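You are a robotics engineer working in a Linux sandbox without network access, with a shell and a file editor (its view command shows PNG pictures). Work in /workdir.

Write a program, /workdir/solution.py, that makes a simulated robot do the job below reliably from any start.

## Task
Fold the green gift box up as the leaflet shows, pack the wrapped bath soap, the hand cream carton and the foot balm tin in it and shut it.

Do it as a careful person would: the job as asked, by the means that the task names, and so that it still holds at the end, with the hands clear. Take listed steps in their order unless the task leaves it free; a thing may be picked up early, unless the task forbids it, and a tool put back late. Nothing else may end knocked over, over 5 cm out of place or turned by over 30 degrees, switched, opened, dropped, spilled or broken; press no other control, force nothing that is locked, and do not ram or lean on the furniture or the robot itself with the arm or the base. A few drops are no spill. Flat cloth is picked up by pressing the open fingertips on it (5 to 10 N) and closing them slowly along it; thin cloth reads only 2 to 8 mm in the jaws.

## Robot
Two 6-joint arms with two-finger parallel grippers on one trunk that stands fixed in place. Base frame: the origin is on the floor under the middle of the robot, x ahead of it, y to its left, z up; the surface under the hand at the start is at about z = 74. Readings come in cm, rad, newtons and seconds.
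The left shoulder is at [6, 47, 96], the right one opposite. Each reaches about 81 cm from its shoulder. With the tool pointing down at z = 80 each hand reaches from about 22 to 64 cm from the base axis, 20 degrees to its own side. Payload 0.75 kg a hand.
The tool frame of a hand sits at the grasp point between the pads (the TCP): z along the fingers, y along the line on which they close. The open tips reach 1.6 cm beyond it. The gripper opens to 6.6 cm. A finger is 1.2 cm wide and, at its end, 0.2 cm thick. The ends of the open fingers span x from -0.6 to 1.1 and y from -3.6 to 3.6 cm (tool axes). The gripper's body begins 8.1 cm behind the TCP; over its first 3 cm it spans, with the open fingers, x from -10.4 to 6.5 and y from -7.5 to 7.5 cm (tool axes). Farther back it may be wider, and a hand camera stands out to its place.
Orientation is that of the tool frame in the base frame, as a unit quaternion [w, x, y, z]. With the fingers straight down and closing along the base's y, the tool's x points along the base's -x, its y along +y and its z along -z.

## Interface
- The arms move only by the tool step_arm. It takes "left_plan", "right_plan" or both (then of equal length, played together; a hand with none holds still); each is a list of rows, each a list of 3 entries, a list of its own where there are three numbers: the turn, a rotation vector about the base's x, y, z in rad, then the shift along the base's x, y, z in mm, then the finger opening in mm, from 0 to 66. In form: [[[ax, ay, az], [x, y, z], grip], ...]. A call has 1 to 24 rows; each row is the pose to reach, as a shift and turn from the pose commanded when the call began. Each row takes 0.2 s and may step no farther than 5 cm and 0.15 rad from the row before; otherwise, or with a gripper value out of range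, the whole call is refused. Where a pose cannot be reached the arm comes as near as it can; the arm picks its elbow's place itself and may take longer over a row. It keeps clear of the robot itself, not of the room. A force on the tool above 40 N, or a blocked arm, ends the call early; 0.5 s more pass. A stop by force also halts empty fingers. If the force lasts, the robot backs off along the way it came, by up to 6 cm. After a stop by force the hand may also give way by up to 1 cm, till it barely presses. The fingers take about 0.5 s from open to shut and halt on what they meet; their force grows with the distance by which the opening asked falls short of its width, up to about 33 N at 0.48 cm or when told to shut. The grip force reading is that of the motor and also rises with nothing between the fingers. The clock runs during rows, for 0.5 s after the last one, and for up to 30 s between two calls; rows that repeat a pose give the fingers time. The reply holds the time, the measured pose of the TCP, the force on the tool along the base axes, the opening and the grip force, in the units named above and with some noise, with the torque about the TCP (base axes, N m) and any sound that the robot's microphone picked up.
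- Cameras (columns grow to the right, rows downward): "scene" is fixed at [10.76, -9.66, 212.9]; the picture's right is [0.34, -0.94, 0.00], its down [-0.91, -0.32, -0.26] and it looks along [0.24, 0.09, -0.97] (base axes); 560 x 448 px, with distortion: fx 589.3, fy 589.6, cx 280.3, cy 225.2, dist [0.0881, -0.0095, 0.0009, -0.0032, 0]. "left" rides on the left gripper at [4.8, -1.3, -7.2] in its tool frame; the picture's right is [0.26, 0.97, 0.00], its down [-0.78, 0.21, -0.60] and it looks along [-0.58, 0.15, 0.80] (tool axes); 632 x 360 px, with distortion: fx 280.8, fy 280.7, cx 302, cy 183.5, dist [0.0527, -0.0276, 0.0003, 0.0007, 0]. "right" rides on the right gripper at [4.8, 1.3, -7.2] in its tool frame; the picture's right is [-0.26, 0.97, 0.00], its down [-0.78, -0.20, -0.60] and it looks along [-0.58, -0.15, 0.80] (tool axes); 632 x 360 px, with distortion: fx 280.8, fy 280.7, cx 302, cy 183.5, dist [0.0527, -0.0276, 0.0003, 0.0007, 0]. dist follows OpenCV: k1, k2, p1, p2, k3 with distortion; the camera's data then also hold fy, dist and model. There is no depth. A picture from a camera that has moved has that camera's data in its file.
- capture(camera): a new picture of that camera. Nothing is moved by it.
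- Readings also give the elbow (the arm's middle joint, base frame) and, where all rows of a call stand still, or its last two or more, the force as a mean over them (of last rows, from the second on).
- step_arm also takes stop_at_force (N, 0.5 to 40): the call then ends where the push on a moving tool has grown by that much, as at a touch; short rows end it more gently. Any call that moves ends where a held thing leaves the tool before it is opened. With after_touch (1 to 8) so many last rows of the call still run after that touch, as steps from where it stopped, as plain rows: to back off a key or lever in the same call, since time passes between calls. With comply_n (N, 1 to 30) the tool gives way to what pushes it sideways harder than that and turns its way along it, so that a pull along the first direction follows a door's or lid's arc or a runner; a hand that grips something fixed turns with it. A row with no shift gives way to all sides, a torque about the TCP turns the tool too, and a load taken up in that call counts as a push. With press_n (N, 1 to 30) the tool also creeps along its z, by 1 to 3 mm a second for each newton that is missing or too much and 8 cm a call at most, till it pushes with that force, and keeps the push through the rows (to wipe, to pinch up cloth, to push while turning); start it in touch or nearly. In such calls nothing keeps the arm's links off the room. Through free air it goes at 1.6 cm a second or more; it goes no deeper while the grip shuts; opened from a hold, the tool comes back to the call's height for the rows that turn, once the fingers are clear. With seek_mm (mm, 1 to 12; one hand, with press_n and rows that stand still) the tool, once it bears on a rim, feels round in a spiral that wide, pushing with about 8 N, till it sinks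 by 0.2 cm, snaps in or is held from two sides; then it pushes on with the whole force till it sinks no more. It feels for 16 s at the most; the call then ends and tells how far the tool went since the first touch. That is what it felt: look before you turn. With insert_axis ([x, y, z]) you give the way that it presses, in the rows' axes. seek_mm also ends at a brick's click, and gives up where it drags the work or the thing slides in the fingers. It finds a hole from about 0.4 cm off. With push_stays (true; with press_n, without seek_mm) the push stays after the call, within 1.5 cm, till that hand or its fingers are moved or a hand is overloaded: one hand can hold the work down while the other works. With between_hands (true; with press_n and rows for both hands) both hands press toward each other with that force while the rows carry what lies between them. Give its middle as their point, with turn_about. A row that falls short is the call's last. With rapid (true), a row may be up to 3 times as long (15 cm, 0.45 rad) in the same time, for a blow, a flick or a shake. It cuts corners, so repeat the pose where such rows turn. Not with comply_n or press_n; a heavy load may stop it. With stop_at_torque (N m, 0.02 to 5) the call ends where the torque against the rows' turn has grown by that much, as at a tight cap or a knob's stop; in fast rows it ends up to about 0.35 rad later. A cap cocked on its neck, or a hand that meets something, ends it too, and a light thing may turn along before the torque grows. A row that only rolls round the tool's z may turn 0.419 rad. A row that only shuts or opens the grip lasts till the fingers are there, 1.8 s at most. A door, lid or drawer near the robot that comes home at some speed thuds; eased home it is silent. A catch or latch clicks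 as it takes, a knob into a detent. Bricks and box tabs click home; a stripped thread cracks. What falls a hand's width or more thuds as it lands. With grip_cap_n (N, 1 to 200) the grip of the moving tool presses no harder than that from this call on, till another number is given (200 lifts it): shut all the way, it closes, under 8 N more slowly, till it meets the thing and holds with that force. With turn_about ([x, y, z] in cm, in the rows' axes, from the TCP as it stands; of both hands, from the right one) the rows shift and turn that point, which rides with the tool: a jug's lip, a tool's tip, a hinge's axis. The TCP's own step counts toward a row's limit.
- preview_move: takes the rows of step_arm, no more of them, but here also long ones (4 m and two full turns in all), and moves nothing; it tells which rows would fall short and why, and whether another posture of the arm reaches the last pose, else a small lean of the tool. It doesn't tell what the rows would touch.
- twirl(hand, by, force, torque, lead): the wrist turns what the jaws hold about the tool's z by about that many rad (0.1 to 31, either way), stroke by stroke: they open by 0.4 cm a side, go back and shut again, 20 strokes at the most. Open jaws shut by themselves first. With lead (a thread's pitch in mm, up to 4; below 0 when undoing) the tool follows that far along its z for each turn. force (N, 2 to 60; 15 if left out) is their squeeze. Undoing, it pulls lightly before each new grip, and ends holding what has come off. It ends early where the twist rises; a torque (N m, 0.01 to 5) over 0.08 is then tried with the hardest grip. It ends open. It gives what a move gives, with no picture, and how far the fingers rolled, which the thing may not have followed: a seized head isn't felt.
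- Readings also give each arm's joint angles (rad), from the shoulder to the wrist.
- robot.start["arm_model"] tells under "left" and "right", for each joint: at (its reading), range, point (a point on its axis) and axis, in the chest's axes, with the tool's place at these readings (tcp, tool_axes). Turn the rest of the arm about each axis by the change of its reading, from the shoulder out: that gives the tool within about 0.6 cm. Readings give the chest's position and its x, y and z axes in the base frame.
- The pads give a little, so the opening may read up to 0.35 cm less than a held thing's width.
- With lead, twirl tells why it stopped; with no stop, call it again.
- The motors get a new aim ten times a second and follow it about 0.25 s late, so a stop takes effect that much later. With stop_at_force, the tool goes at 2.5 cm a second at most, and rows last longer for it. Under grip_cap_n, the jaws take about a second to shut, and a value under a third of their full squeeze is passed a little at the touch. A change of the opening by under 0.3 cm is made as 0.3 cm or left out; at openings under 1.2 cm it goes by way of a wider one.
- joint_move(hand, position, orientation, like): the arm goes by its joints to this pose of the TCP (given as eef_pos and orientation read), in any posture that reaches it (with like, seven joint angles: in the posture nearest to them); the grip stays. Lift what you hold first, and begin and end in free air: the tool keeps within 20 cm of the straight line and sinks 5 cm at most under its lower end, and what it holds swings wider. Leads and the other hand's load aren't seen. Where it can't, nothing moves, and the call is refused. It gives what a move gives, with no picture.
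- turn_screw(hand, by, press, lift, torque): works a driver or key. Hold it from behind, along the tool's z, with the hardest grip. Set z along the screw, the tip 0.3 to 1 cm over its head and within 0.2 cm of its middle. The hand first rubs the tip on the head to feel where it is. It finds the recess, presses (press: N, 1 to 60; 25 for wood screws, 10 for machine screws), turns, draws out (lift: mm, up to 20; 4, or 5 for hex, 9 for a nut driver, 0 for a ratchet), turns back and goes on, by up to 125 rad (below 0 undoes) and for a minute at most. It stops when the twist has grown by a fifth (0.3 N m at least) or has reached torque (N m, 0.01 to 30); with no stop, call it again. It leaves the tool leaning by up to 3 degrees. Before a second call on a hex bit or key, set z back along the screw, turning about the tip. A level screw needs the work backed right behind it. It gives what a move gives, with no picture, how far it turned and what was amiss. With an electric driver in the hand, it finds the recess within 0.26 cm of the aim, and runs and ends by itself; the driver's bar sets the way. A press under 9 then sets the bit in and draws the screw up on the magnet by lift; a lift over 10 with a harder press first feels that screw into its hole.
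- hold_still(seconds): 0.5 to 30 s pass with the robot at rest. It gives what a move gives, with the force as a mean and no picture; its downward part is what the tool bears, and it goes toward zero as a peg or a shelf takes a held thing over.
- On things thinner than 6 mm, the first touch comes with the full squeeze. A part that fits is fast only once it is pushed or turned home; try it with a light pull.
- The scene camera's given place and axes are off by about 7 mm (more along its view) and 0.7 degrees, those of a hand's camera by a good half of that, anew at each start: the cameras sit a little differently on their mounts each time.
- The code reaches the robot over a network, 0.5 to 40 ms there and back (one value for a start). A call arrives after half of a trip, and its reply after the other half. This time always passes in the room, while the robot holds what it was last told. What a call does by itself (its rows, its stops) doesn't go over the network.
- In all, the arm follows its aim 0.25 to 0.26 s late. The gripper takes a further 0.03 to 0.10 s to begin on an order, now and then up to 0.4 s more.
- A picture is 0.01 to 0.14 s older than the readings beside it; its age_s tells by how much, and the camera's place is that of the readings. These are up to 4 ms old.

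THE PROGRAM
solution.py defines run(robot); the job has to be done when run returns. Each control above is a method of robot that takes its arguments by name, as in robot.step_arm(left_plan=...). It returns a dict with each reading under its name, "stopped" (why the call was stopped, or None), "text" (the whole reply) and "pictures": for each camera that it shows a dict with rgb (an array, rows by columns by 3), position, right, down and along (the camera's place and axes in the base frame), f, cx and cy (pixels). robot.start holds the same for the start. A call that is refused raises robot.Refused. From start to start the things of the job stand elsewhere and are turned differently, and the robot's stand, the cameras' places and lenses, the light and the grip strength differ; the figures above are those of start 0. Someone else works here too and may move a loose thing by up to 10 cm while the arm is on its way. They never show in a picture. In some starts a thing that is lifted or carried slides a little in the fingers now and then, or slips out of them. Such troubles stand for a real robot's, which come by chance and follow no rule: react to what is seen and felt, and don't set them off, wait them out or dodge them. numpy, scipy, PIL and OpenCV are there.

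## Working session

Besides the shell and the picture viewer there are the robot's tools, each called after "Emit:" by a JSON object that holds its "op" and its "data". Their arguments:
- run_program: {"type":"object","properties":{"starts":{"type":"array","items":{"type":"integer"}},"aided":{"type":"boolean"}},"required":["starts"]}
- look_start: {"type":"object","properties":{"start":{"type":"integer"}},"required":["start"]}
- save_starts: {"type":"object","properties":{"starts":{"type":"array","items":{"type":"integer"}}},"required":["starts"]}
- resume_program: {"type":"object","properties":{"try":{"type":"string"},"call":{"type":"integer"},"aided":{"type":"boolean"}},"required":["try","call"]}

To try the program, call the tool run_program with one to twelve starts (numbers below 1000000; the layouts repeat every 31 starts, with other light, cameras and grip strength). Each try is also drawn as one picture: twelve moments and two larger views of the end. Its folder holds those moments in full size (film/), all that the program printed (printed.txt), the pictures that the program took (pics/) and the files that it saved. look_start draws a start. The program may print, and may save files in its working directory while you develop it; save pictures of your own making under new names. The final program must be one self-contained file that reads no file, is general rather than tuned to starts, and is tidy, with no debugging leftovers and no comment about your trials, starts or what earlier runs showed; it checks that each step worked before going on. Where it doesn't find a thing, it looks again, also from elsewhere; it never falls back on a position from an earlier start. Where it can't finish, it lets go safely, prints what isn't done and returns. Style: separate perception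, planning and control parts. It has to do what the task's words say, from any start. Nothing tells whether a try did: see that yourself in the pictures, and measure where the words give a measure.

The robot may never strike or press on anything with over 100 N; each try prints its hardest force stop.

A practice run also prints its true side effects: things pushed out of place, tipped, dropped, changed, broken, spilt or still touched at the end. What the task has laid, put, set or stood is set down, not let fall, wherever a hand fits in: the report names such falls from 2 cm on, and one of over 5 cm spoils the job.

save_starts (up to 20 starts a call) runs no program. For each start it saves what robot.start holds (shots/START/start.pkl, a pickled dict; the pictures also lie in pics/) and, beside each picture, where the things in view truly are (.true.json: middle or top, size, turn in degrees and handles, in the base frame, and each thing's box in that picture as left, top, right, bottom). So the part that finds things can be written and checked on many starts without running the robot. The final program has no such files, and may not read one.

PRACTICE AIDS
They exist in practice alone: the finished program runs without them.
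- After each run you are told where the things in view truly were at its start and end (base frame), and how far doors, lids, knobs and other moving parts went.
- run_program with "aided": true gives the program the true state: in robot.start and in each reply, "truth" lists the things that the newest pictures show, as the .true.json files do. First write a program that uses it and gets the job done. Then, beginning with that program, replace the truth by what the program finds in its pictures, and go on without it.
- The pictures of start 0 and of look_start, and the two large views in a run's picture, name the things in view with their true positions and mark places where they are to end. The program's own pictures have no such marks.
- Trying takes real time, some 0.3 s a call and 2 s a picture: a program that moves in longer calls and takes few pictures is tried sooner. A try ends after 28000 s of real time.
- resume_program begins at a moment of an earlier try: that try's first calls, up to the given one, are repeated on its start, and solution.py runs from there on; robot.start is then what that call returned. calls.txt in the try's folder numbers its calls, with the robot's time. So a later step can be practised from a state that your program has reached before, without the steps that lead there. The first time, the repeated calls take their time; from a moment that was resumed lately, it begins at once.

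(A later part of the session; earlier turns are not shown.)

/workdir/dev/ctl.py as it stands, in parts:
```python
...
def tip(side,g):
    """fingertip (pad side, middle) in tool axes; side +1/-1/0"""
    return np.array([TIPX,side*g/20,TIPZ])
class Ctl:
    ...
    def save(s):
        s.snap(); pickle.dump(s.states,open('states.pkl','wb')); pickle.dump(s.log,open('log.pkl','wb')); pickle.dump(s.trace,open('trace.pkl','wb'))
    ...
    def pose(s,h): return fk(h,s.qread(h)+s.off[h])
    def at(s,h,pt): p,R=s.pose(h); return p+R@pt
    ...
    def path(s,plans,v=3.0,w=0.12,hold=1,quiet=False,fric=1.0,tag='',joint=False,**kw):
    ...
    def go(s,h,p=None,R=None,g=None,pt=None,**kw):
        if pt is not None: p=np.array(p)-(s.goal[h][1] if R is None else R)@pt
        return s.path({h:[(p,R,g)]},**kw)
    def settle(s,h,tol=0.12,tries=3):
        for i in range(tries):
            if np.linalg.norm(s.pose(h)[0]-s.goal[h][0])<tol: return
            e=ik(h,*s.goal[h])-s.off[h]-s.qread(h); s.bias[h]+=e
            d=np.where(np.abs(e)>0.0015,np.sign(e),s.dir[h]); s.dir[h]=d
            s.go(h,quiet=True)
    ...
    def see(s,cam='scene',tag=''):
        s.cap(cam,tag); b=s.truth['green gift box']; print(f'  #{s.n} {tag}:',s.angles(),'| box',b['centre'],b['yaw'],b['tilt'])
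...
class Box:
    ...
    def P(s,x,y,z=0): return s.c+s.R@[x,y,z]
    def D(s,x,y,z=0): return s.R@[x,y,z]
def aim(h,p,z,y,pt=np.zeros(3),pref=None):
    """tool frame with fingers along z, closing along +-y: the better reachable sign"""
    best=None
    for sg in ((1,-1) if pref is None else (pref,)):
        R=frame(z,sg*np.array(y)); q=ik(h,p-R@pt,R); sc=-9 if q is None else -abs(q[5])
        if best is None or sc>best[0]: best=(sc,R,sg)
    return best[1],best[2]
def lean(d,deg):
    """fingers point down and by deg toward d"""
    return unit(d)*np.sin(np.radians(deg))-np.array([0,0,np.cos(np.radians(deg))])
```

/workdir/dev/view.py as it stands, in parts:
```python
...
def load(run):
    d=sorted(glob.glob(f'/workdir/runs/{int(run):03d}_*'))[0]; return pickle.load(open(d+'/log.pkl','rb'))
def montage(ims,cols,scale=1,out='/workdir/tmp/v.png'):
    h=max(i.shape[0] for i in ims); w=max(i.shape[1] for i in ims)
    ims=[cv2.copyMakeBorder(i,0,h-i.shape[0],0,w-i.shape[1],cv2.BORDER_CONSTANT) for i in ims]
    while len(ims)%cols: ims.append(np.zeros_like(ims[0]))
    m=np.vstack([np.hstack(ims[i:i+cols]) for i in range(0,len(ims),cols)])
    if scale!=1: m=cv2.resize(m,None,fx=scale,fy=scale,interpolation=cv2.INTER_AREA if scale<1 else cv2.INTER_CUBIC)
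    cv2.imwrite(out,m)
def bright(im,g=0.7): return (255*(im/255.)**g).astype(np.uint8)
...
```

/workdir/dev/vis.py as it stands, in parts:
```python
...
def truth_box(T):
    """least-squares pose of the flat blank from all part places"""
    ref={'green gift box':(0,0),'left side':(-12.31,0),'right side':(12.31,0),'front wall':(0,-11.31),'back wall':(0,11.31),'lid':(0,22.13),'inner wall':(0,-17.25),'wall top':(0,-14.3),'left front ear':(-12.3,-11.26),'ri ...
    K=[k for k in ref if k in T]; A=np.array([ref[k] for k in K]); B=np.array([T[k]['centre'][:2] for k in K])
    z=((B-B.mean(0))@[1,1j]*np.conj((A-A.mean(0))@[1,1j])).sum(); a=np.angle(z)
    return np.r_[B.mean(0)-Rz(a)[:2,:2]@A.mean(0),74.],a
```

View /workdir/tmp/v.png

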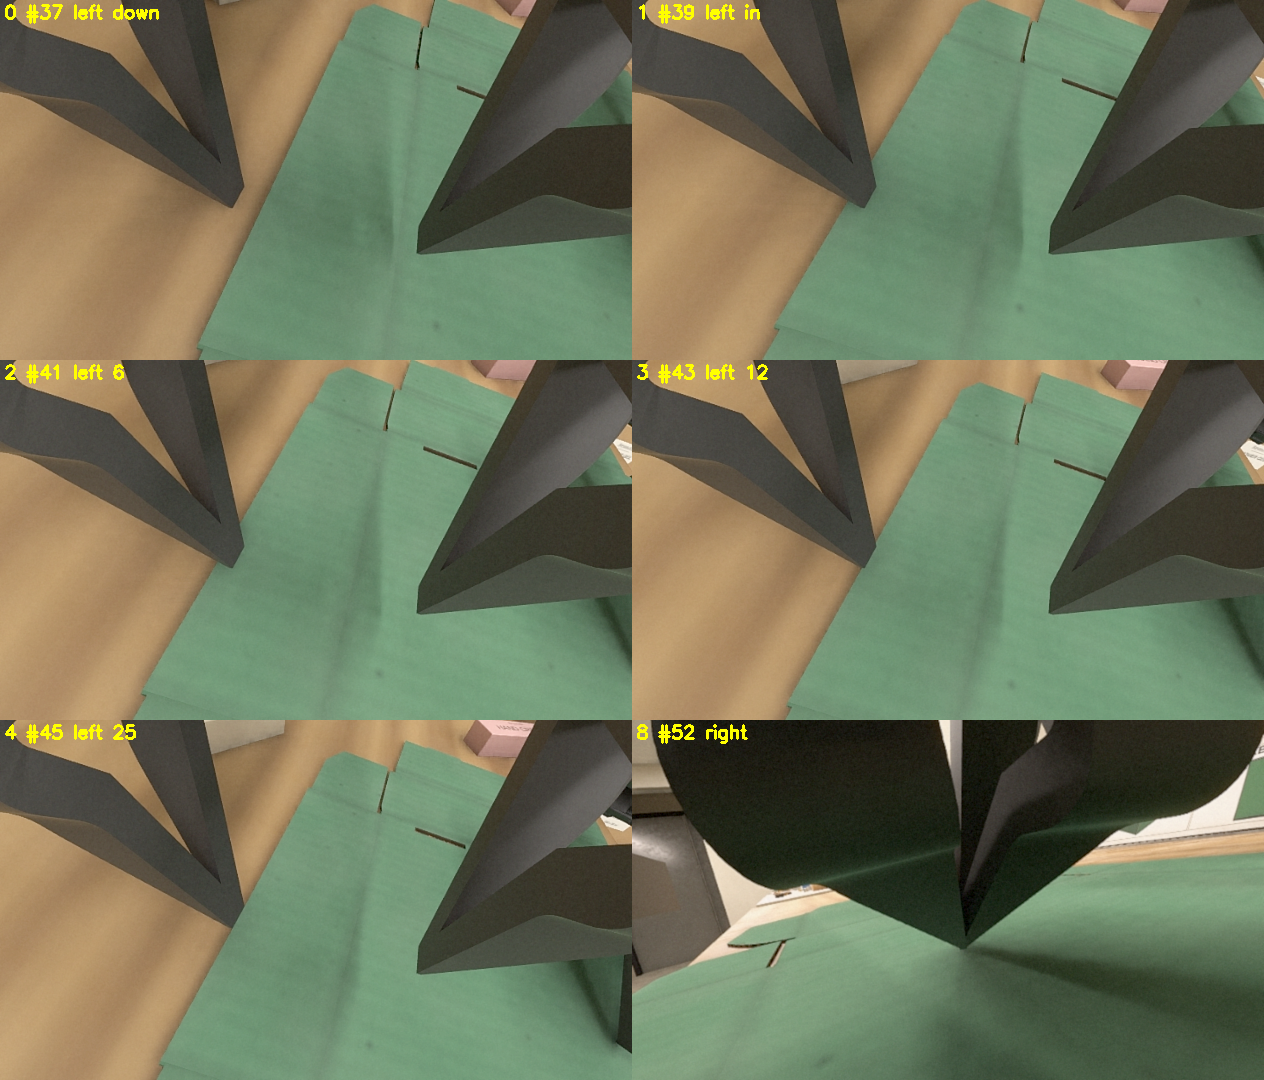

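```bash
cd /workdir; cat > solution.py <<'E'
import sys; sys.path.insert(0,'/workdir/dev')
from ctl import *
def run(robot):
  a=Ctl(robot,('010',28))
  try:
    c,ang=truth_box(a.truth); B=Box(c,ang); h='left'
    def st(tag):
        p,R=a.pose(h); g=a.last[h+'_finger_gap']*10
        print('     tips',[(B.R.T@(p+R@tip(s,g)-B.c)).round(2) for s in(-sg,sg)]); a.see(h,tag)
    R,sg=aim(h,B.P(12,5),lean(B.D(-1,0),2.5),B.D(1,0)); t=tip(-sg,66)
    a.go(h,B.P(8.9,5,4),R,66,pt=t,joint=True); a.go(h,B.P(8.9,5,1),pt=t); a.settle(h); st('above')
    for z in (0,-0.4,-0.8):
        a.go(h,B.P(8.9,5,z),pt=t,v=0.5,tag='down'); st('down')
    a.go(h,g=60,hold=3); st('60')
    for l,g in [(-3,57),(-8,54),(-14,51),(-20,48)]:
        R,_=aim(h,B.P(12,5),lean(B.D(-1,0),l),B.D(1,0),pref=sg)
        a.go(h,B.P(14.95-g/10,5,-0.8),R,g,pt=tip(-sg,g),w=0.03,hold=2); st(f'{l}')
    a.go(h,g=66,hold=3); st('open')
    a.go(h,B.P(9,5,4),pt=t); st('up')
  finally: a.save()
E
```

```text
(no output)
```

Emit:
{"op": "resume_program", "data": {"try": "010_start22", "call": 28, "aided": true}}

```text
start 22: the program ran to its end; ended at 72 s after 26 calls; force stops 0; side effects: none; picture: runs/012_start22/film.png
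truly, at the start (base frame, cm): green gift box middle [35.9, 11.6, 74.1], turned -7.0 degrees; wrapped bath soap middle [56.9, -2.6, 75.1], turned 55.0 degrees; green gift box inside top [35.9, 11.8, 74.3], turned -7.0 degrees; hand cream carton middle [31.1, -14.1, 75.1], turned -154.0 degrees; foot balm tin middle [44.8, -19.7, 75.1], turned -39.0 degrees; green gift box left side middle [23.7, 13.1, 74.1], turned to 0.0 degrees (shut 90.0, open 0.0); green gift box back wall middle [37.2, 22.9, 74.1], turned to -0.0 degrees (shut 90.0, open 0.0); green gift box front wall middle [34.6, 0.4, 74.1], turned to -0.0 degrees (shut 90.0, open 0.0); green gift box left back ear middle [25.0, 24.2, 74.1], turned to 0.0 degrees (shut 90.0, open 0.0); green gift box left front ear middle [22.4, 1.9, 74.1], turned to -0.0 degrees (shut 90.0, open 0.0); green gift box right side middle [48.1, 10.2, 74.1], turned to 0.0 degrees (shut 90.0, open 0.0); green gift box wall top middle [34.2, -2.6, 74.1], turned to -0.0 degrees (shut 90.0, open 0.0); green gift box inner wall middle [33.9, -5.5, 74.1], turned to -0.0 degrees (shut 90.0, open 0.0); green gift box right back ear middle [49.5, 21.3, 74.1], turned to 0.0 degrees (shut 90.0, open 0.0); green gift box right front ear middle [46.8, -1.0, 74.1], turned to -0.0 degrees (shut 90.0, open 0.0); green gift box lid middle [38.5, 33.6, 74.1], turned to 0.0 degrees (shut 90.0, open 0.0)
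truly, at the end (base frame, cm): green gift box middle [36.6, 11.2, 74.1], turned -7.0 degrees; wrapped bath soap middle [56.9, -2.6, 75.1], turned 55.0 degrees; green gift box inside top [36.6, 11.4, 74.3], turned -7.0 degrees; hand cream carton middle [31.1, -14.1, 75.1], turned -154.0 degrees; foot balm tin middle [44.8, -19.7, 75.1], turned -39.0 degrees; green gift box right side middle [48.8, 9.8, 74.2], turned to 0.1 degrees (shut 90.0, open 0.0); green gift box right back ear middle [50.1, 20.9, 74.2], turned to 0.2 degrees (shut 90.0, open 0.0); green gift box back wall middle [37.9, 22.5, 74.1], turned to -0.0 degrees (shut 90.0, open 0.0); green gift box right front ear middle [47.5, -1.4, 74.2], turned to -0.0 degrees (shut 90.0, open 0.0); green gift box right lid wing middle [50.4, 32.2, 74.2], turned to 0.0 degrees (shut 90.0, open 0.0); green gift box front wall middle [35.3, 0.0, 74.2], turned to 0.1 degrees (shut 90.0, open 0.0); green gift box lid middle [39.2, 33.2, 74.1], turned to -0.0 degrees (shut 90.0, open 0.0); green gift box wall top middle [34.9, -3.0, 74.2], turned to -0.0 degrees (shut 90.0, open 0.0); green gift box left side middle [24.4, 12.7, 74.2], turned to 0.0 degrees (shut 90.0, open 0.0); green gift box left back ear middle [25.7, 23.8, 74.2], turned to 0.0 degrees (shut 90.0, open 0.0); green gift box inner wall middle [34.6, -5.9, 74.2], turned to -0.0 degrees (shut 90.0, open 0.0)
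truly, parts that move: green gift box left side turns from 90 (shut) to 0 (open) degrees: 0 at the start, 0 to 0 on the way, 0 at the end; green gift box back wall turns from 90 (shut) to 0 (open) degrees: -0 at the start, -0 to 0.1 on the way, -0 at the end; green gift box front wall turns from 90 (shut) to 0 (open) degrees: -0 at the start, -0 to 0.1 on the way, 0.1 at the end; green gift box left back ear turns from 90 (shut) to 0 (open) degrees: 0 at the start, 0 to 0 on the way, 0 at the end; green gift box left front ear turns from 90 (shut) to 0 (open) degrees: -0 at the start, -0 to -0 on the way, -0 at the end; green gift box right side turns from 90 (shut) to 0 (open) degrees: 0 at the start, 0 to 0.1 on the way, 0.1 at the end; green gift box wall top turns from 90 (shut) to 0 (open) degrees: -0 at the start, -0 to -0 on the way, -0 at the end; green gift box inner wall turns from 90 (shut) to 0 (open) degrees: -0 at the start, -0 to -0 on the way, -0 at the end
#29  l d[-0.07 -0.15  0.14] r[-0.1 -0.2 -0.1] F[-3.  2.  1.] g6.6/0.2  
#30  l d[-0.17 -0.09  0.05] r[ 0.1  0.1 -0. ] F[-2.  1.  2.] g6.6/0.0  
     tips [array([8.86, 4.97, 1.01]), array([15.45,  4.99,  0.7 ])]
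  #34 above:  | box [35.9, 11.6, 74.1] -7.0 0
#35 down l d[ 0.11 -0.17  0.28] r[-0.1 -0.2  0.3] F[-6.  5.  1.] g6.6/0.0  
     tips [array([9.04, 4.83, 0.26]), array([15.63,  4.86,  0.  ])]
  #36 down:  | box [35.9, 11.6, 74.1] -7.0 0
#37 down l d[ 0.11 -0.2   0.61] r[-0.1 -0.2  0.3] F[-5.  4.  5.] g6.6/0.1  
     tips [array([9.04, 4.8 , 0.19]), array([15.63,  4.83, -0.07])]
  #38 down:  | box [35.9, 11.6, 74.1] -7.0 0
#39 down l d[ 0.13 -0.21  1.  ] r[-0.1 -0.2  0.3] F[-6.  5. 10.] g6.6/0.1  
     tips [array([9.06, 4.79, 0.18]), array([15.65,  4.83, -0.08])]
  #40 down:  | box [35.9, 11.6, 74.1] -7.0 0
#41  l d[ 0.12 -0.31  1.  ] r[-0.2 -0.4  0.2] F[-4.  4. 12.] g6.08/2.9  
     tips [array([9.32, 4.69, 0.16]), array([15.4 ,  4.71, -0.06])]
  #42 60:  | box [36.2, 11.5, 74.1] -7.0 0
#43  l d[ 0.24 -0.4   1.03] r[-0.4 -0.6  0.1] F[ 3. -2.  5.] g5.7/0.9  
     tips [array([9.55, 4.61, 0.2 ]), array([15.24,  4.63,  0.56])]
  #44 -3:  | box [36.3, 11.4, 74.1] -7.0 0
#45  l d[ 0.14 -0.45  1.03] r[-0.5 -0.7  0.1] F[ 2. -2.  4.] g5.42/0.6  
     tips [array([9.75, 4.55, 0.2 ]), array([15.11,  4.57,  1.02])]
  #46 -8:  | box [36.5, 11.3, 74.1] -7.0 0
#47  l d[ 0.08 -0.5   1.05] r[-0.8 -0.6 -0. ] F[ 1. -2.  4.] g5.12/0.5  
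     tips [array([10.  ,  4.48,  0.22]), array([14.96,  4.5 ,  1.52])]
  #48 -14:  | box [36.8, 11.2, 74.1] -7.0 0
#49  l d[ 0.18 -0.53  1.07] r[-0.8 -0.5  0.1] F[ 1. -2.  4.] g4.84/0.3  
     tips [array([10.4 ,  4.46,  0.25]), array([14.93,  4.49,  1.95])]
  #50 -20:  | box [37.0, 11.1, 74.1] -7.0 0
#51  l d[ 0.5  -0.57  1.44] r[-1.  -1.3 -0.2] F[ 1. -0.  2.] g6.57/0.0  
     tips [array([9.95, 4.46, 0.27]), array([16.06,  4.47,  2.67])]
  #52 open:  | box [36.7, 11.2, 74.1] -7.0 0
#53  l d[ 0.15 -0.03  0.2 ] r[-0.1 -0.2  0.7] F[ 5. -3. -3.] g6.6/0.1  
     tips [array([9.16, 4.95, 4.19]), array([15.35,  5.03,  6.47])]
  #54 up:  | box [36.6, 11.2, 74.1] -7.0 0
```

```bash
cd /workdir; cat > solution.py <<'E'
import sys; sys.path.insert(0,'/workdir/dev')
from ctl import *
def run(robot):
  a=Ctl(robot,('012',40))
  try:
    c,ang=truth_box(a.truth); B=Box(c,ang); h='left'
    def st(tag):
        p,R=a.pose(h); g=a.last[h+'_finger_gap']*10
        print('     tips',[(B.R.T@(p+R@tip(s,g)-B.c)).round(2) for s in(-sg,sg)]); a.see(h,tag)
    R,sg=aim(h,B.P(12,5),lean(B.D(-1,0),2.5),B.D(1,0)); t=tip(-sg,66)
    a.go(h,g=55,hold=3); st('55')
    for l,g in [(-3,52),(-8,49),(-14,46),(-20,43)]:
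        R,_=aim(h,B.P(12,5),lean(B.D(-1,0),l),B.D(1,0),pref=sg)
        a.go(h,B.P(12.2-g/20,5,-0.8),R,g,pt=tip(-sg,g),w=0.03,hold=2); st(f'{l}')
    a.go(h,g=66,hold=3); st('open')
    a.go(h,B.P(9,5,4),pt=t); st('up')
  finally: a.save()
E
```

```text
(no output)
```

Emit:
{"op": "resume_program", "data": {"try": "012_start22", "call": 40, "aided": true}}

```text
start 22: the program ran to its end; ended at 72 s after 14 calls; force stops 0; side effects: none; picture: runs/013_start22/film.png
truly, at the start (base frame, cm): green gift box middle [35.9, 11.6, 74.1], turned -7.0 degrees; wrapped bath soap middle [56.9, -2.6, 75.1], turned 55.0 degrees; green gift box inside top [35.9, 11.8, 74.3], turned -7.0 degrees; hand cream carton middle [31.1, -14.1, 75.1], turned -154.0 degrees; foot balm tin middle [44.8, -19.7, 75.1], turned -39.0 degrees; green gift box left side middle [23.7, 13.1, 74.1], turned to 0.0 degrees (shut 90.0, open 0.0); green gift box back wall middle [37.2, 22.9, 74.1], turned to -0.0 degrees (shut 90.0, open 0.0); green gift box front wall middle [34.6, 0.4, 74.1], turned to -0.0 degrees (shut 90.0, open 0.0); green gift box left back ear middle [25.0, 24.2, 74.1], turned to 0.0 degrees (shut 90.0, open 0.0); green gift box left front ear middle [22.4, 1.9, 74.1], turned to -0.0 degrees (shut 90.0, open 0.0); green gift box right side middle [48.1, 10.2, 74.1], turned to 0.0 degrees (shut 90.0, open 0.0); green gift box wall top middle [34.2, -2.6, 74.1], turned to -0.0 degrees (shut 90.0, open 0.0); green gift box inner wall middle [33.9, -5.5, 74.1], turned to -0.0 degrees (shut 90.0, open 0.0); green gift box right back ear middle [49.5, 21.3, 74.1], turned to 0.0 degrees (shut 90.0, open 0.0); green gift box right front ear middle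 [46.8, -1.0, 74.1], turned to -0.0 degrees (shut 90.0, open 0.0); green gift box lid middle [38.5, 33.6, 74.1], turned to 0.0 degrees (shut 90.0, open 0.0)
truly, at the end (base frame, cm): green gift box middle [35.7, 11.5, 74.1], turned -7.0 degrees; wrapped bath soap middle [56.9, -2.6, 75.1], turned 55.0 degrees; green gift box inside top [35.7, 11.7, 74.3], turned -7.0 degrees; hand cream carton middle [31.1, -14.1, 75.1], turned -154.0 degrees; foot balm tin middle [44.8, -19.7, 75.1], turned -39.0 degrees; green gift box right side middle [47.9, 10.0, 74.2], turned to 0.1 degrees (shut 90.0, open 0.0); green gift box right back ear middle [49.3, 21.1, 74.2], turned to 0.1 degrees (shut 90.0, open 0.0); green gift box back wall middle [37.1, 22.8, 74.1], turned to 0.0 degrees (shut 90.0, open 0.0); green gift box right front ear middle [46.5, -1.2, 74.2], turned to 0.0 degrees (shut 90.0, open 0.0); green gift box right lid wing middle [49.7, 32.4, 74.2], turned to 0.0 degrees (shut 90.0, open 0.0); green gift box front wall middle [34.3, 0.3, 74.2], turned to 0.2 degrees (shut 90.0, open 0.0); green gift box lid middle [38.5, 33.5, 74.1], turned to -0.0 degrees (shut 90.0, open 0.0); green gift box wall top middle [33.9, -2.7, 74.2], turned to -0.0 degrees (shut 90.0, open 0.0); green gift box left side middle [23.5, 13.1, 74.2], turned to 0.0 degrees (shut 90.0, open 0.0); green gift box left back ear middle [24.9, 24.2, 74.2], turned to 0.0 degrees (shut 90.0, open 0.0); green gift box inner wall middle [33.5, -5.6, 74.2], turned to -0.0 degrees (shut 90.0, open 0.0)
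truly, parts that move: green gift box left side turns from 90 (shut) to 0 (open) degrees: 0 at the start, 0 to 0 on the way, 0 at the end; green gift box back wall turns from 90 (shut) to 0 (open) degrees: -0 at the start, -0 to 0.1 on the way, 0 at the end; green gift box front wall turns from 90 (shut) to 0 (open) degrees: -0 at the start, -0 to 0.2 on the way, 0.2 at the end; green gift box left back ear turns from 90 (shut) to 0 (open) degrees: 0 at the start, 0 to 0 on the way, 0 at the end; green gift box left front ear turns from 90 (shut) to 0 (open) degrees: -0 at the start, -0 to -0 on the way, -0 at the end; green gift box right side turns from 90 (shut) to 0 (open) degrees: 0 at the start, 0 to 5.6 on the way, 0.1 at the end; green gift box wall top turns from 90 (shut) to 0 (open) degrees: -0 at the start, -0 to -0 on the way, -0 at the end; green gift box inner wall turns from 90 (shut) to 0 (open) degrees: -0 at the start, -0 to -0 on the way, -0 at the end
#41  l d[ 0.14 -0.36  1.01] r[-0.2 -0.4  0.2] F[-4.  4. 12.] g5.64/4.4  
     tips [array([9.55, 4.68, 0.16]), array([15.18,  4.7 , -0.04])]
  #42 55:  | box [36.3, 11.4, 74.1] -7.0 0
#43  l d[ 0.23 -0.37  1.02] r[-0.6 -0.5  0. ] F[ 3. -2.  5.] g5.36/3.8  
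     tips [array([9.8 , 4.65, 0.19]), array([15.15,  4.65,  0.52])]
  #44 -3: rs=6 | box [36.3, 11.4, 74.1] -7.0 0
#45  l d[ 0.28 -0.38  1.02] r[-0.8 -0.5  0.1] F[ 3. -3.  3.] g4.96/0.4  
     tips [array([10.06,  4.63,  0.19]), array([14.97,  4.64,  0.93])]
  #46 -8:  | box [36.2, 11.4, 74.1] -7.0 0
#47  l d[ 0.29 -0.42  1.04] r[-0.8 -0.7  0.2] F[ 2. -2.  3.] g4.56/0.2  
     tips [array([10.29,  4.59,  0.22]), array([14.69,  4.62,  1.39])]
  #48 -14:  | box [36.4, 11.3, 74.1] -7.0 0
#49  l d[ 0.28 -0.42  1.06] r[-0.7 -0.6  0.1] F[ 2. -2.  4.] g4.25/0.5  
     tips [array([10.43,  4.59,  0.25]), array([14.41,  4.61,  1.75])]
  #50 -20:  | box [36.5, 11.3, 74.1] -7.0 0
#51  l d[ 0.62 -0.51  1.45] r[-0.8 -1.5 -0.1] F[ 1. -0.  3.] g6.54/0.0  
     tips [array([9.75, 4.54, 0.19]), array([15.83,  4.56,  2.6 ])]
  #52 open:  | box [35.9, 11.5, 74.1] -7.0 0
#53  l d[ 0.08 -0.09  0.21] r[-0.1 -0.1  0.4] F[-0. -1. -3.] g6.57/0.1  
     tips [array([9.11, 4.89, 4.21]), array([15.28,  4.94,  6.47])]
  #54 up:  | box [35.7, 11.5, 74.1] -7.0 0
```

```bash
cd /workdir; cat > solution.py <<'E'
import sys; sys.path.insert(0,'/workdir/dev')
from ctl import *
def run(robot):
  a=Ctl(robot,('010',28))
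  try:
    h='left'
    for press,cap,L in [(1.6,6,20),(2.2,9,25)]:
        b=a.truth['green gift box']; B=Box(b['centre'],np.radians(b['yaw']))
        def st(tag):
            p,R=a.pose(h); g=a.last[h+'_finger_gap']*10
            print('     tips',[(B.R.T@(p+R@tip(s,g)-B.c)).round(2) for s in(-sg,sg)]); a.see(h,tag)
        R,sg=aim(h,B.P(12,5),lean(B.D(-1,0),2.5),B.D(1,0)); t=tip(-sg,66)
        a.go(h,B.P(8.6,5,4),R,66,pt=t,joint=True,quiet=True); a.go(h,B.P(8.6,5,1),pt=t,quiet=True); a.settle(h)
        a.go(h,B.P(8.6,5,-press),pt=t,v=0.5,tag='down'); st('down')
        a.go(h,g=0,hold=6,grip_cap_n=cap); st('shut')
        for l in (-5,-L):
            R,_=aim(h,B.P(12,5),lean(B.D(-1,0),l),B.D(1,0),pref=sg)
            a.go(h,B.P(8.9,5,-press-0.3),R,0,pt=tip(-sg,60),w=0.06,hold=0); st(f'{l}')
        a.go(h,g=66,hold=3); st('open')
        a.go(h,B.P(9,5,6),pt=t); st('up')
        if a.truth['right side']['now']>2: break
  finally: a.save()
E
```

```text
(no output)
```

Emit:
{"op": "resume_program", "data": {"try": "010_start22", "call": 28, "aided": true}}

```text
start 22: the program ran to its end; ended at 94 s after 33 calls; force stops 0; side effects: none; picture: runs/014_start22/film.png
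truly, at the start (base frame, cm): green gift box middle [35.9, 11.6, 74.1], turned -7.0 degrees; wrapped bath soap middle [56.9, -2.6, 75.1], turned 55.0 degrees; green gift box inside top [35.9, 11.8, 74.3], turned -7.0 degrees; hand cream carton middle [31.1, -14.1, 75.1], turned -154.0 degrees; foot balm tin middle [44.8, -19.7, 75.1], turned -39.0 degrees; green gift box left side middle [23.7, 13.1, 74.1], turned to 0.0 degrees (shut 90.0, open 0.0); green gift box back wall middle [37.2, 22.9, 74.1], turned to -0.0 degrees (shut 90.0, open 0.0); green gift box front wall middle [34.6, 0.4, 74.1], turned to -0.0 degrees (shut 90.0, open 0.0); green gift box left back ear middle [25.0, 24.2, 74.1], turned to 0.0 degrees (shut 90.0, open 0.0); green gift box left front ear middle [22.4, 1.9, 74.1], turned to -0.0 degrees (shut 90.0, open 0.0); green gift box right side middle [48.1, 10.2, 74.1], turned to 0.0 degrees (shut 90.0, open 0.0); green gift box wall top middle [34.2, -2.6, 74.1], turned to -0.0 degrees (shut 90.0, open 0.0); green gift box inner wall middle [33.9, -5.5, 74.1], turned to -0.0 degrees (shut 90.0, open 0.0); green gift box right back ear middle [49.5, 21.3, 74.1], turned to 0.0 degrees (shut 90.0, open 0.0); green gift box right front ear middle [46.8, -1.0, 74.1], turned to -0.0 degrees (shut 90.0, open 0.0); green gift box lid middle [38.5, 33.6, 74.1], turned to 0.0 degrees (shut 90.0, open 0.0)
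truly, at the end (base frame, cm): green gift box middle [38.3, 9.9, 74.1], turned -6.0 degrees; wrapped bath soap middle [56.9, -2.6, 75.1], turned 55.0 degrees; green gift box inside top [38.3, 10.1, 74.3], turned -6.0 degrees; hand cream carton middle [31.1, -14.1, 75.1], turned -154.0 degrees; foot balm tin middle [44.8, -19.7, 75.1], turned -39.0 degrees; green gift box right side middle [50.5, 8.5, 74.2], turned to 0.9 degrees (shut 90.0, open 0.0); green gift box right back ear middle [51.8, 19.7, 74.2], turned to 0.2 degrees (shut 90.0, open 0.0); green gift box back wall middle [39.5, 21.2, 74.2], turned to 0.0 degrees (shut 90.0, open 0.0); green gift box right front ear middle [49.3, -2.6, 74.2], turned to -0.0 degrees (shut 90.0, open 0.0); green gift box right lid wing middle [52.0, 31.0, 74.2], turned to 0.0 degrees (shut 90.0, open 0.0); green gift box front wall middle [37.0, -1.4, 74.2], turned to 0.1 degrees (shut 90.0, open 0.0); green gift box lid middle [40.7, 31.9, 74.2], turned to -0.0 degrees (shut 90.0, open 0.0); green gift box wall top middle [36.7, -4.3, 74.2], turned to -0.0 degrees (shut 90.0, open 0.0); green gift box left side middle [26.0, 11.3, 74.2], turned to 0.2 degrees (shut 90.0, open 0.0); green gift box left back ear middle [27.3, 22.5, 74.2], turned to 0.1 degrees (shut 90.0, open 0.0); green gift box inner wall middle [36.4, -7.2, 74.2], turned to -0.0 degrees (shut 90.0, open 0.0)
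truly, parts that move: green gift box left side turns from 90 (shut) to 0 (open) degrees: 0 at the start, 0 to 0.2 on the way, 0.2 at the end; green gift box back wall turns from 90 (shut) to 0 (open) degrees: -0 at the start, -0 to 0.2 on the way, 0 at the end; green gift box front wall turns from 90 (shut) to 0 (open) degrees: -0 at the start, -0 to 0.5 on the way, 0.1 at the end; green gift box left back ear turns from 90 (shut) to 0 (open) degrees: 0 at the start, 0 to 0.1 on the way, 0.1 at the end; green gift box left front ear turns from 90 (shut) to 0 (open) degrees: -0 at the start, -0 to -0 on the way, -0 at the end; green gift box right side turns from 90 (shut) to 0 (open) degrees: 0 at the start, 0 to 0.9 on the way, 0.9 at the end; green gift box wall top turns from 90 (shut) to 0 (open) degrees: -0 at the start, -0 to -0 on the way, -0 at the end; green gift box inner wall turns from 90 (shut) to 0 (open) degrees: -0 at the start, -0 to -0 on the way, -0 at the end
#34 down l d[ 0.17 -0.21  1.75] r[-0.2 -0.3 -0.1] F[-9.  9. 23.] g6.6/0.1  
     tips [array([8.81, 4.81, 0.13]), array([15.4 ,  4.8 , -0.12])]
  #35 down:  | box [36.2, 11.4, 74.1] -7.0 0
#36  l d[ 0.3  -0.42  1.81] r[-0.7 -0.7 -0.1] F[-6.  6. 22.] g6.2/6.8  
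     tips [array([9.17, 4.61, 0.15]), array([15.36,  4.6 , -0.03])]
  #37 shut:  | box [36.5, 11.1, 74.1] -7.0 0
#38  l d[ 0.37 -0.67  2.13] r[-1.3 -1.3 -0.1] F[-4.  3. 12.] g5.3/1.4  
     tips [array([9.74, 4.35, 0.19]), array([15.01,  4.35,  0.78])]
  #39 -5:  | box [37.0, 10.8, 74.1] -7.0 0
#40  l d[ 0.26 -0.86  1.67] r[-1.2 -1.4 -0.4] F[-1. -0. 10.] g3.13/0.0  
     tips [array([10.67,  4.15,  0.23]), array([13.58,  4.15,  1.38])]
  #41 -20:  | box [37.9, 10.5, 74.1] -7.0 0
#42  l d[ 0.89 -0.92  2.37] r[-1.7 -2.3 -0.4] F[ 2. -1.  4.] g6.54/0.0  
     tips [array([9.76, 4.15, 0.26]), array([15.8 ,  4.16,  2.77])]
  #43 open:  | box [37.3, 10.6, 74.1] -7.0 0
#44  l d[-0.21 -0.14  0.1 ] r[ 0.   0.1 -0.1] F[-0. -0. -4.] g6.6/0.2  
     tips [array([8.81, 4.83, 6.11]), array([15.01,  4.83,  8.35])]
  #45 up:  | box [37.0, 10.7, 74.1] -7.0 0
#50 down l d[ 0.46 -0.34  2.39] r[-0.7 -0.7  0.1] F[-10.   7.  24.] g6.6/0.6  
     tips [array([9.12, 4.69, 0.14]), array([15.72,  4.7 , -0.06])]
  #51 down:  | box [37.5, 10.3, 74.1] -7.0 0
#52  l d[ 0.59 -0.53  2.41] r[-1.2 -0.8  0. ] F[-8.  5. 23.] g6.17/5.5  
     tips [array([9.49, 4.52, 0.14]), array([15.66,  4.52, -0.02])]
  #53 shut: rs=1 | box [37.9, 10.2, 74.1] -7.0 0
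#54  l d[ 0.6  -0.75  2.72] r[-1.5 -1.5 -0.2] F[-3.  1. 18.] g5.15/2.2  
     tips [array([10.07,  4.29,  0.18]), array([15.18,  4.29,  0.77])]
  #55 -5: rs=1 | box [38.5, 9.8, 74.2] -7.0 0
#56  l d[ 0.48 -0.95  2.  ] r[-1.7 -1.5 -0.2] F[-1. -2.  9.] g2.36/0.0  
     tips [array([11.2 ,  4.06,  0.25]), array([13.31,  4.08,  1.32])]
  #57 -25: rs=1 | box [39.5, 9.5, 74.1] -7.0 0
#58  l d[ 1.23 -1.08  3.04] r[-2.6 -2.9 -0.3] F[ 2. -0.  5.] g6.54/0.1  
     tips [array([10.17,  3.97,  0.29]), array([15.93,  4.06,  3.38])]
  #59 open: rs=1 | box [38.7, 9.6, 74.1] -7.0 0
#60  l d[ 0.08 -0.03  0.17] r[-0.3 -0.1  0.4] F[-1. -1. -2.] g6.6/0.0  
     tips [array([9.09, 4.95, 6.16]), array([15.06,  5.  ,  8.97])]
  #61 up: rs=1 | box [38.3, 9.9, 74.1] -6.0 0
```

```bash
cd /workdir; cat > solution.py <<'E'
import sys; sys.path.insert(0,'/workdir/dev')
from ctl import *
def run(robot):
  a=Ctl(robot,('010',28))
  try:
    c,ang=truth_box(a.truth); B=Box(c,ang)
    R,_=aim('right',B.P(-4,3),lean(B.D(0.3,1),45),B.D(1,-0.3))
    a.go('right',B.P(-4,2.6,3),R,0,pt=tip(0,0),joint=True); a.settle('right')
    a.go('right',B.P(-4,1.8,-1.2),pt=tip(0,0),v=1,tag='pin')
    h='left'
    for mode,L in [('wedge',0),('wedge',12),('pad',40),('pad',22)]:
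        b=a.truth['green gift box']; B=Box(b['centre'],np.radians(b['yaw']))
        R,sg=aim(h,B.P(12,4),lean(B.D(-1,0),L),B.D(1,0))
        g=66 if mode=='pad' else 0; t=tip(sg,66) if g else tip(-sg,4)
        def st(tag):
            print('     tip',(B.R.T@(a.at(h,t)-B.c)).round(2)); a.see(h if g else 'scene',tag)
        print(mode,L)
        a.go(h,B.P(16,4,4),R,g,pt=t,joint=True,quiet=True); a.go(h,B.P(16,4,1),pt=t,quiet=True); a.settle(h)
        a.go(h,B.P(15.8,4,-0.6),pt=t,v=0.5,tag='down'); st('down')
        a.go(h,B.P(13,4,-0.6),pt=t,v=0.5,tag='in'); st('in')
        a.go(h,B.P(13,4,0.6),pt=t,v=0.5,tag='lift'); st('lift')
        a.go(h,B.P(12.8,4,1.6),pt=t,v=0.5,tag='lift'); st('lift')
        if a.truth['right side']['now']>8: break
        a.go(h,B.P(16,4,4),pt=t,quiet=True); a.see()
  finally: a.save()
E
```

```text
(no output)
```

Emit:
{"op": "resume_program", "data": {"try": "010_start22", "call": 28, "aided": true}}

```text
start 22: the program crashed; ended at 71 s after 17 calls; force stops 0; side effects: gb box is still touched; picture: runs/015_start22/film.png
truly, at the start (base frame, cm): green gift box middle [35.9, 11.6, 74.1], turned -7.0 degrees; wrapped bath soap middle [56.9, -2.6, 75.1], turned 55.0 degrees; green gift box inside top [35.9, 11.8, 74.3], turned -7.0 degrees; hand cream carton middle [31.1, -14.1, 75.1], turned -154.0 degrees; foot balm tin middle [44.8, -19.7, 75.1], turned -39.0 degrees; green gift box left side middle [23.7, 13.1, 74.1], turned to 0.0 degrees (shut 90.0, open 0.0); green gift box back wall middle [37.2, 22.9, 74.1], turned to -0.0 degrees (shut 90.0, open 0.0); green gift box front wall middle [34.6, 0.4, 74.1], turned to -0.0 degrees (shut 90.0, open 0.0); green gift box left back ear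 middle [25.0, 24.2, 74.1], turned to 0.0 degrees (shut 90.0, open 0.0); green gift box left front ear middle [22.4, 1.9, 74.1], turned to -0.0 degrees (shut 90.0, open 0.0); green gift box right side middle [48.1, 10.2, 74.1], turned to 0.0 degrees (shut 90.0, open 0.0); green gift box wall top middle [34.2, -2.6, 74.1], turned to -0.0 degrees (shut 90.0, open 0.0); green gift box inner wall middle [33.9, -5.5, 74.1], turned to -0.0 degrees (shut 90.0, open 0.0); green gift box right back ear middle [49.5, 21.3, 74.1], turned to 0.0 degrees (shut 90.0, open 0.0); green gift box right front ear middle [46.8, -1.0, 74.1], turned to -0.0 degrees (shut 90.0, open 0.0); green gift box lid middle [38.5, 33.6, 74.1], turned to 0.0 degrees (shut 90.0, open 0.0)
truly, at the end (base frame, cm): green gift box middle [35.4, 12.0, 74.1], turned -6.0 degrees; wrapped bath soap middle [56.9, -2.6, 75.1], turned 55.0 degrees; green gift box inside top [35.4, 12.2, 74.3], turned -6.0 degrees; hand cream carton middle [31.1, -14.1, 75.1], turned -154.0 degrees; foot balm tin middle [44.8, -19.7, 75.1], turned -39.0 degrees; green gift box right side middle [47.6, 10.8, 74.2], turned to 1.0 degrees (shut 90.0, open 0.0); green gift box left side middle [23.1, 13.2, 74.2], turned to 0.1 degrees (shut 90.0, open 0.0); green gift box back wall middle [36.5, 23.3, 74.1], turned to 0.0 degrees (shut 90.0, open 0.0); green gift box right back ear middle [48.7, 22.0, 74.2], turned to 0.1 degrees (shut 90.0, open 0.0); green gift box front wall middle [34.3, 0.7, 74.2], turned to 0.1 degrees (shut 90.0, open 0.0); green gift box left back ear middle [24.3, 24.4, 74.2], turned to 0.0 degrees (shut 90.0, open 0.0); green gift box left front ear middle [22.0, 2.0, 74.2], turned to -0.0 degrees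 (shut 90.0, open 0.0); green gift box right front ear middle [46.5, -0.4, 74.2], turned to -0.0 degrees (shut 90.0, open 0.0); green gift box wall top middle [34.0, -2.3, 74.2], turned to 0.0 degrees (shut 90.0, open 0.0); green gift box inner wall middle [33.7, -5.2, 74.2], turned to 0.0 degrees (shut 90.0, open 0.0); green gift box lid middle [37.6, 34.0, 74.2], turned to -0.0 degrees (shut 90.0, open 0.0)
truly, parts that move: green gift box left side turns from 90 (shut) to 0 (open) degrees: 0 at the start, 0 to 0.1 on the way, 0.1 at the end; green gift box back wall turns from 90 (shut) to 0 (open) degrees: -0 at the start, -0 to -0 on the way, 0 at the end; green gift box front wall turns from 90 (shut) to 0 (open) degrees: -0 at the start, -0 to 0.1 on the way, 0.1 at the end; green gift box left back ear turns from 90 (shut) to 0 (open) degrees: 0 at the start, 0 to 0 on the way, 0 at the end; green gift box left front ear turns from 90 (shut) to 0 (open) degrees: -0 at the start, -0 to -0 on the way, -0 at the end; green gift box right side turns from 90 (shut) to 0 (open) degrees: 0 at the start, 0 to 1 on the way, 1 at the end; green gift box wall top turns from 90 (shut) to 0 (open) degrees: -0 at the start, -0 to -0 on the way, 0 at the end; green gift box inner wall turns from 90 (shut) to 0 (open) degrees: -0 at the start, -0 to -0 on the way, 0 at the end
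#29  r d[-0.1  -0.02  0.02] r[-0.2  0.   0.1] F[-2. -4.  2.] g0.0/24.1  
#30 pin r d[0.13 0.74 1.78] r[ 1.7 -1.1  0.6] F[-1. -2. 11.] g0.0/24.3  
wedge 0
#36 down l d[ 0.28 -0.2   0.47] r[-0.6 -0.6  0. ] F[1. 0. 8.] g0.0/25.7  
     tip [16.12  3.82 -0.14]
  #37 down:  | box [36.0, 11.8, 74.1] -7.0 0
#38 in l d[1.16 0.2  0.56] r[-1.2 -1.6  0.3] F[10. -4. -2.] g0.0/25.7  
     tip [14.17  4.31 -0.05]
  #39 in:  | box [35.6, 11.9, 74.1] -6.0 0
#40 lift l d[ 0.12 -0.27 -0.1 ] r[-0.3 -0.6 -0.3] F[ 6. -3. -2.] g0.0/25.8  
     tip [13.17  3.74  0.5 ]
  #41 lift: rs=1 | box [35.4, 12.0, 74.1] -6.0 0
#42 lift l d[ 0.16 -0.19 -0.1 ] r[-0.2 -0.6 -0.2] F[ 6. -5. -2.] g0.0/26.2  
     tip [13.01  3.82  1.5 ]
  #43 lift: rs=1 | box [35.4, 12.0, 74.1] -6.0 0
  #45 : rs=1 | box [35.4, 12.0, 74.1] -6.0 0
wedge 12
Traceback (most recent call last):
  File "solution.py", line 18, in run
    a.go(h,B.P(16,4,4),R,g,pt=t,joint=True,quiet=True); a.go(h,B.P(16,4,1),pt=t,quiet=True); a.settle(h)
    ~~~~^^^^^^^^^^^^^^^^^^^^^^^^^^^^^^^^^^^^^^^^^^^^^^
  File "/workdir/dev/ctl.py", line 85, in go
    return s.path({h:[(p,R,g)]},**kw)
           ~~~~~~^^^^^^^^^^^^^^^^^^^^
  File "/workdir/dev/ctl.py", line 65, in path
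    if q is None or margin(h,p,R)<-0.01: s.save(); raise RuntimeError(f'unreachable {h} {p} {q}')
                                                   ^^^^^^^^^^^^^^^^^^^^^^^^^^^^^^^^^^^^^^^^^^^^^^
RuntimeError: unreachable left [52.22 13.92 79.52] [ 0.59  1.29  0.26  0.1   1.78 -1.08]
```

```bash
cd /workdir; cat > solution.py <<'E'
import sys; sys.path.insert(0,'/workdir/dev')
from ctl import *
def run(robot):
  a=Ctl(robot,('010',28))
  try:
    h='left'
    for press,cap,L in [(1.6,6,25),(2.4,10,25)]:
        b=a.truth['green gift box']; B=Box(b['centre'],np.radians(b['yaw']))
        def st(tag):
            p,R=a.pose(h); g=a.last[h+'_finger_gap']*10; a.see(h,tag); b=a.truth['green gift box']; B=Box(b['centre'],np.radians(b['yaw']))
            print('     tips',[(B.R.T@(p+R@tip(s,g)-B.c)).round(2) for s in(-sg,sg)]); 
        R,sg=aim(h,B.P(12,6),lean(B.D(-1,0),2.5),B.D(1,0)); t=tip(-sg,66)
        a.go(h,B.P(8.7,6,4),R,66,pt=t,joint=True,quiet=True); a.go(h,B.P(8.7,6,1),pt=t,quiet=True); a.settle(h)
        a.go(h,B.P(8.7,6,-0.7),pt=t,v=0.5,tag='down',grip_cap_n=200)
        a.go(h,g=56,hold=1); st('shut')
        a.go(h,B.P(12,6,-press),pt=tip(0,0),v=0.5,tag='down')
        for l in (-5,-12,-L):
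            R,_=aim(h,B.P(12,6),lean(B.D(-1,0),l),B.D(1,0),pref=sg)
            a.go(h,B.P(9.2,6,-press-0.3),R,45,pt=tip(-sg,57),w=0.06,hold=0,grip_cap_n=cap); st(f'{l}')
        a.go(h,g=66,hold=3); st('open')
        a.go(h,B.P(9,6,6),pt=t); st('up')
        if a.truth['right side']['now']>2: break
  finally: a.save()
E
```

```text
(no output)
```

Emit:
{"op": "resume_program", "data": {"try": "010_start22", "call": 28, "aided": true}}

```text
start 22: the program ran to its end; ended at 83 s after 34 calls; force stops 0; side effects: none; picture: runs/016_start22/film.png
truly, at the start (base frame, cm): green gift box middle [35.9, 11.6, 74.1], turned -7.0 degrees; wrapped bath soap middle [56.9, -2.6, 75.1], turned 55.0 degrees; green gift box inside top [35.9, 11.8, 74.3], turned -7.0 degrees; hand cream carton middle [31.1, -14.1, 75.1], turned -154.0 degrees; foot balm tin middle [44.8, -19.7, 75.1], turned -39.0 degrees; green gift box left side middle [23.7, 13.1, 74.1], turned to 0.0 degrees (shut 90.0, open 0.0); green gift box back wall middle [37.2, 22.9, 74.1], turned to -0.0 degrees (shut 90.0, open 0.0); green gift box front wall middle [34.6, 0.4, 74.1], turned to -0.0 degrees (shut 90.0, open 0.0); green gift box left back ear middle [25.0, 24.2, 74.1], turned to 0.0 degrees (shut 90.0, open 0.0); green gift box left front ear middle [22.4, 1.9, 74.1], turned to -0.0 degrees (shut 90.0, open 0.0); green gift box right side middle [48.1, 10.2, 74.1], turned to 0.0 degrees (shut 90.0, open 0.0); green gift box wall top middle [34.2, -2.6, 74.1], turned to -0.0 degrees (shut 90.0, open 0.0); green gift box inner wall middle [33.9, -5.5, 74.1], turned to -0.0 degrees (shut 90.0, open 0.0); green gift box right back ear middle [49.5, 21.3, 74.1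], turned to 0.0 degrees (shut 90.0, open 0.0); green gift box right front ear middle [46.8, -1.0, 74.1], turned to -0.0 degrees (shut 90.0, open 0.0); green gift box lid middle [38.5, 33.6, 74.1], turned to 0.0 degrees (shut 90.0, open 0.0)
truly, at the end (base frame, cm): green gift box middle [37.7, 10.3, 74.1], turned -7.0 degrees; wrapped bath soap middle [56.9, -2.6, 75.1], turned 55.0 degrees; green gift box inside top [37.8, 10.5, 74.3], turned -7.0 degrees; hand cream carton middle [31.1, -14.1, 75.1], turned -154.0 degrees; foot balm tin middle [44.8, -19.7, 75.1], turned -39.0 degrees; green gift box right back ear middle [51.3, 20.0, 74.2], turned to 0.2 degrees (shut 90.0, open 0.0); green gift box right side middle [50.0, 8.9, 74.2], turned to 0.2 degrees (shut 90.0, open 0.0); green gift box back wall middle [39.1, 21.6, 74.1], turned to -0.0 degrees (shut 90.0, open 0.0); green gift box right lid wing middle [51.6, 31.3, 74.2], turned to 0.0 degrees (shut 90.0, open 0.0); green gift box right front ear middle [48.6, -2.3, 74.2], turned to 0.1 degrees (shut 90.0, open 0.0); green gift box lid middle [40.4, 32.3, 74.1], turned to 0.0 degrees (shut 90.0, open 0.0); green gift box front wall middle [36.4, -0.9, 74.2], turned to 0.1 degrees (shut 90.0, open 0.0); green gift box wall top middle [36.0, -3.9, 74.2], turned to -0.0 degrees (shut 90.0, open 0.0); green gift box left back ear middle [26.9, 23.0, 74.2], turned to 0.1 degrees (shut 90.0, open 0.0); green gift box left side middle [25.5, 11.8, 74.2], turned to 0.2 degrees (shut 90.0, open 0.0); green gift box inner wall middle [35.7, -6.8, 74.2], turned to -0.0 degrees (shut 90.0, open 0.0)
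truly, parts that move: green gift box left side turns from 90 (shut) to 0 (open) degrees: 0 at the start, 0 to 0.2 on the way, 0.2 at the end; green gift box back wall turns from 90 (shut) to 0 (open) degrees: -0 at the start, -0 to 0.3 on the way, -0 at the end; green gift box front wall turns from 90 (shut) to 0 (open) degrees: -0 at the start, -0 to 0.6 on the way, 0.1 at the end; green gift box left back ear turns from 90 (shut) to 0 (open) degrees: 0 at the start, 0 to 0.1 on the way, 0.1 at the end; green gift box left front ear turns from 90 (shut) to 0 (open) degrees: -0 at the start, -0 to -0 on the way, -0 at the end; green gift box right side turns from 90 (shut) to 0 (open) degrees: 0 at the start, 0 to 9.5 on the way, 0.2 at the end; green gift box wall top turns from 90 (shut) to 0 (open) degrees: -0 at the start, -0 to -0 on the way, -0 at the end; green gift box inner wall turns from 90 (shut) to 0 (open) degrees: -0 at the start, -0 to -0 on the way, -0 at the end
 0.   0.  -0.2] F[-8.  7. 14.] g6.6/0.0  
#33  l d[-0.   -0.04  0.87] r[ 0.  -0.1 -0.2] F[-7.  5. 13.] g5.86/7.9  
  #34 shut:  | box [36.1, 11.5, 74.1] -7.0 0
     tips [array([8.86, 6.04, 0.15]), array([14.72,  6.02, -0.09])]
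#35 down l d[ 0.06 -0.09  1.63] r[ 0.  -0.1 -0.2] F[-9.  8. 22.] g5.86/8.7  
#36  l d[ 0.4  -0.37  2.13] r[-0.9 -0.8 -0.1] F[-3.  2. 17.] g5.83/7.4  
  #37 -5: rs=10 | box [36.6, 11.1, 74.1] -7.0 0
     tips [array([8.85, 6.07, 0.18]), array([14.65,  6.07,  0.78])]
#38  l d[ 0.44 -0.65  2.03] r[-1.1 -1.5 -0.2] F[-2.  1. 11.] g4.59/0.3  
  #39 -12:  | box [37.2, 10.8, 74.1] -7.0 0
     tips [array([8.93, 6.02, 0.19]), array([13.39,  6.02,  1.27])]
#40  l d[ 0.52 -0.67  1.94] r[-1.4 -1.6 -0.2] F[-3.  1. 13.] g4.56/0.0  
  #41 -25:  | box [37.3, 10.8, 74.1] -7.0 0
     tips [array([8.9 , 5.98, 0.23]), array([12.97,  6.01,  2.28])]
#42  l d[ 0.91 -0.71  2.46] r[-1.8 -2.1 -0.3] F[0. 0. 4.] g6.54/0.0  
  #43 open:  | box [36.9, 10.9, 74.1] -7.0 0
     tips [array([8.85, 5.91, 0.28]), array([14.66,  5.96,  3.29])]
#44  l d[-0.08  0.09  0.17] r[-0.2 -0.2  0.2] F[-0. -0. -4.] g6.6/0.2  
  #45 up:  | box [36.7, 11.0, 74.1] -7.0 0
     tips [array([8.05, 6.57, 6.16]), array([14.02,  6.59,  8.98])]
#49 down l d[ 0.13 -0.12  0.86] r[-0.2 -0.   0. ] F[-6.  5. 11.] g6.6/0.2  
#50  l d[ 0.18 -0.2   0.88] r[-0.4 -0.3  0. ] F[-5.  3. 12.] g5.8/6.8  
  #51 shut:  | box [37.1, 10.9, 74.1] -7.0 0
     tips [array([8.9 , 5.86, 0.15]), array([14.7 ,  5.86, -0.07])]
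#52 down l d[ 0.42 -0.36  2.46] r[-0.7 -0.6 -0.1] F[-11.   8.  27.] g5.8/7.3  
#53  l d[ 0.72 -0.63  2.95] r[-1.6 -1.4 -0.2] F[-4.  3. 22.] g5.77/8.7  
  #54 -5: fw=1 rs=9 | box [37.7, 10.5, 74.1] -7.0 0
     tips [array([8.96, 5.8 , 0.17]), array([14.69,  5.8 ,  0.83])]
#55  l d[ 0.76 -0.84  2.87] r[-1.6 -1.7 -0.2] F[-2.  2. 19.] g4.8/0.3  
  #56 -12:  | box [38.3, 10.1, 74.1] -7.0 0
     tips [array([8.87, 5.92, 0.19]), array([13.53,  5.92,  1.34])]
#57  l d[ 0.8  -0.92  2.74] r[-1.8 -2.  -0.1] F[-4.  2. 18.] g4.5/0.0  
  #58 -25:  | box [38.4, 10.1, 74.1] -7.0 0
     tips [array([8.94, 5.81, 0.23]), array([12.95,  5.85,  2.29])]
#59  l d[ 1.28 -0.99  3.31] r[-2.1 -3.1 -0.3] F[ 1. -0.  3.] g6.57/0.2  
  #60 open:  | box [38.1, 10.1, 74.1] -7.0 0
     tips [array([8.87, 5.82, 0.29]), array([14.65,  5.88,  3.4 ])]
#61  l d[-0.07  0.04  0.06] r[ 0.1 -0.1  0.1] F[ 1. -1. -3.] g6.6/0.2  
  #62 up:  | box [37.7, 10.3, 74.1] -7.0 0
     tips [array([7.85, 6.6 , 6.06]), array([13.83,  6.61,  8.85])]
```

```bash
cd /workdir; python3 - <<'E'
import sys; sys.path.insert(0,'dev')
from view import *
L=load(16); ims=[]
for i in (0,1,2,5,6,7):
    im=L[i]['pic']['rgb'][::-1,::-1,::-1]; ims.append(cv2.resize(bright(im[130:260,160:480].copy(),0.6),None,fx=2,fy=2,interpolation=cv2.INTER_CUBIC))
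montage([ims[i] for i in(0,3,1,4,2,5)],2)
for e in L[:8]: print(e['n'],e['last']['t'],e['last']['left_moment'],e['last']['left_wrist_force'])
E
cat runs/016_start22/calls.txt | tail -35 | cut -c1-150
```

```text
34 58.4 [0.08, 0.49, -0.09] [-6.6, 5.3, 13.5]
37 60.6 [0.27, 0.85, -0.06] [-2.9, 2.3, 16.6]
39 62.3 [0.15, 0.31, -0.02] [-2.5, 1.3, 10.9]
41 63.7 [0.23, 0.35, 0.06] [-3.3, 0.7, 13.0]
43 66.3 [0.04, 0.04, -0.01] [0.7, 0.3, 3.8]
45 67.7 [-0.04, -0.04, 0.0] [-0.3, -0.1, -3.6]
51 73.9 [0.24, 0.57, 0.03] [-3.2, 3.6, 12.1]
54 76.6 [0.4, 0.99, -0.08] [-4.3, 3.2, 21.7]
28 49.9 s capture
29 53.8 s step_arm
30 54.8 s step_arm
31 55.7 s step_arm
32 57.2 s step_arm
33 58.4 s step_arm
34 58.4 s capture
35 59.5 s step_arm
36 60.6 s step_arm
37 60.7 s capture
38 62.3 s step_arm
39 62.3 s capture
40 63.7 s step_arm
41 63.7 s capture
42 66.3 s step_arm
43 66.3 s capture
44 67.7 s step_arm
45 67.7 s capture
46 69.4 s step_arm
47 70.3 s step_arm
48 71.3 s step_arm
49 72.8 s step_arm
50 73.9 s step_arm
51 74.0 s capture
52 75.5 s step_arm
53 76.6 s step_arm
54 76.7 s capture
55 77.8 s step_arm
56 77.8 s capture
57 79.2 s step_arm
58 79.2 s capture
59 81.6 s step_arm
60 81.6 s capture
61 83.0 s step_arm
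62 83.0 s capture
```

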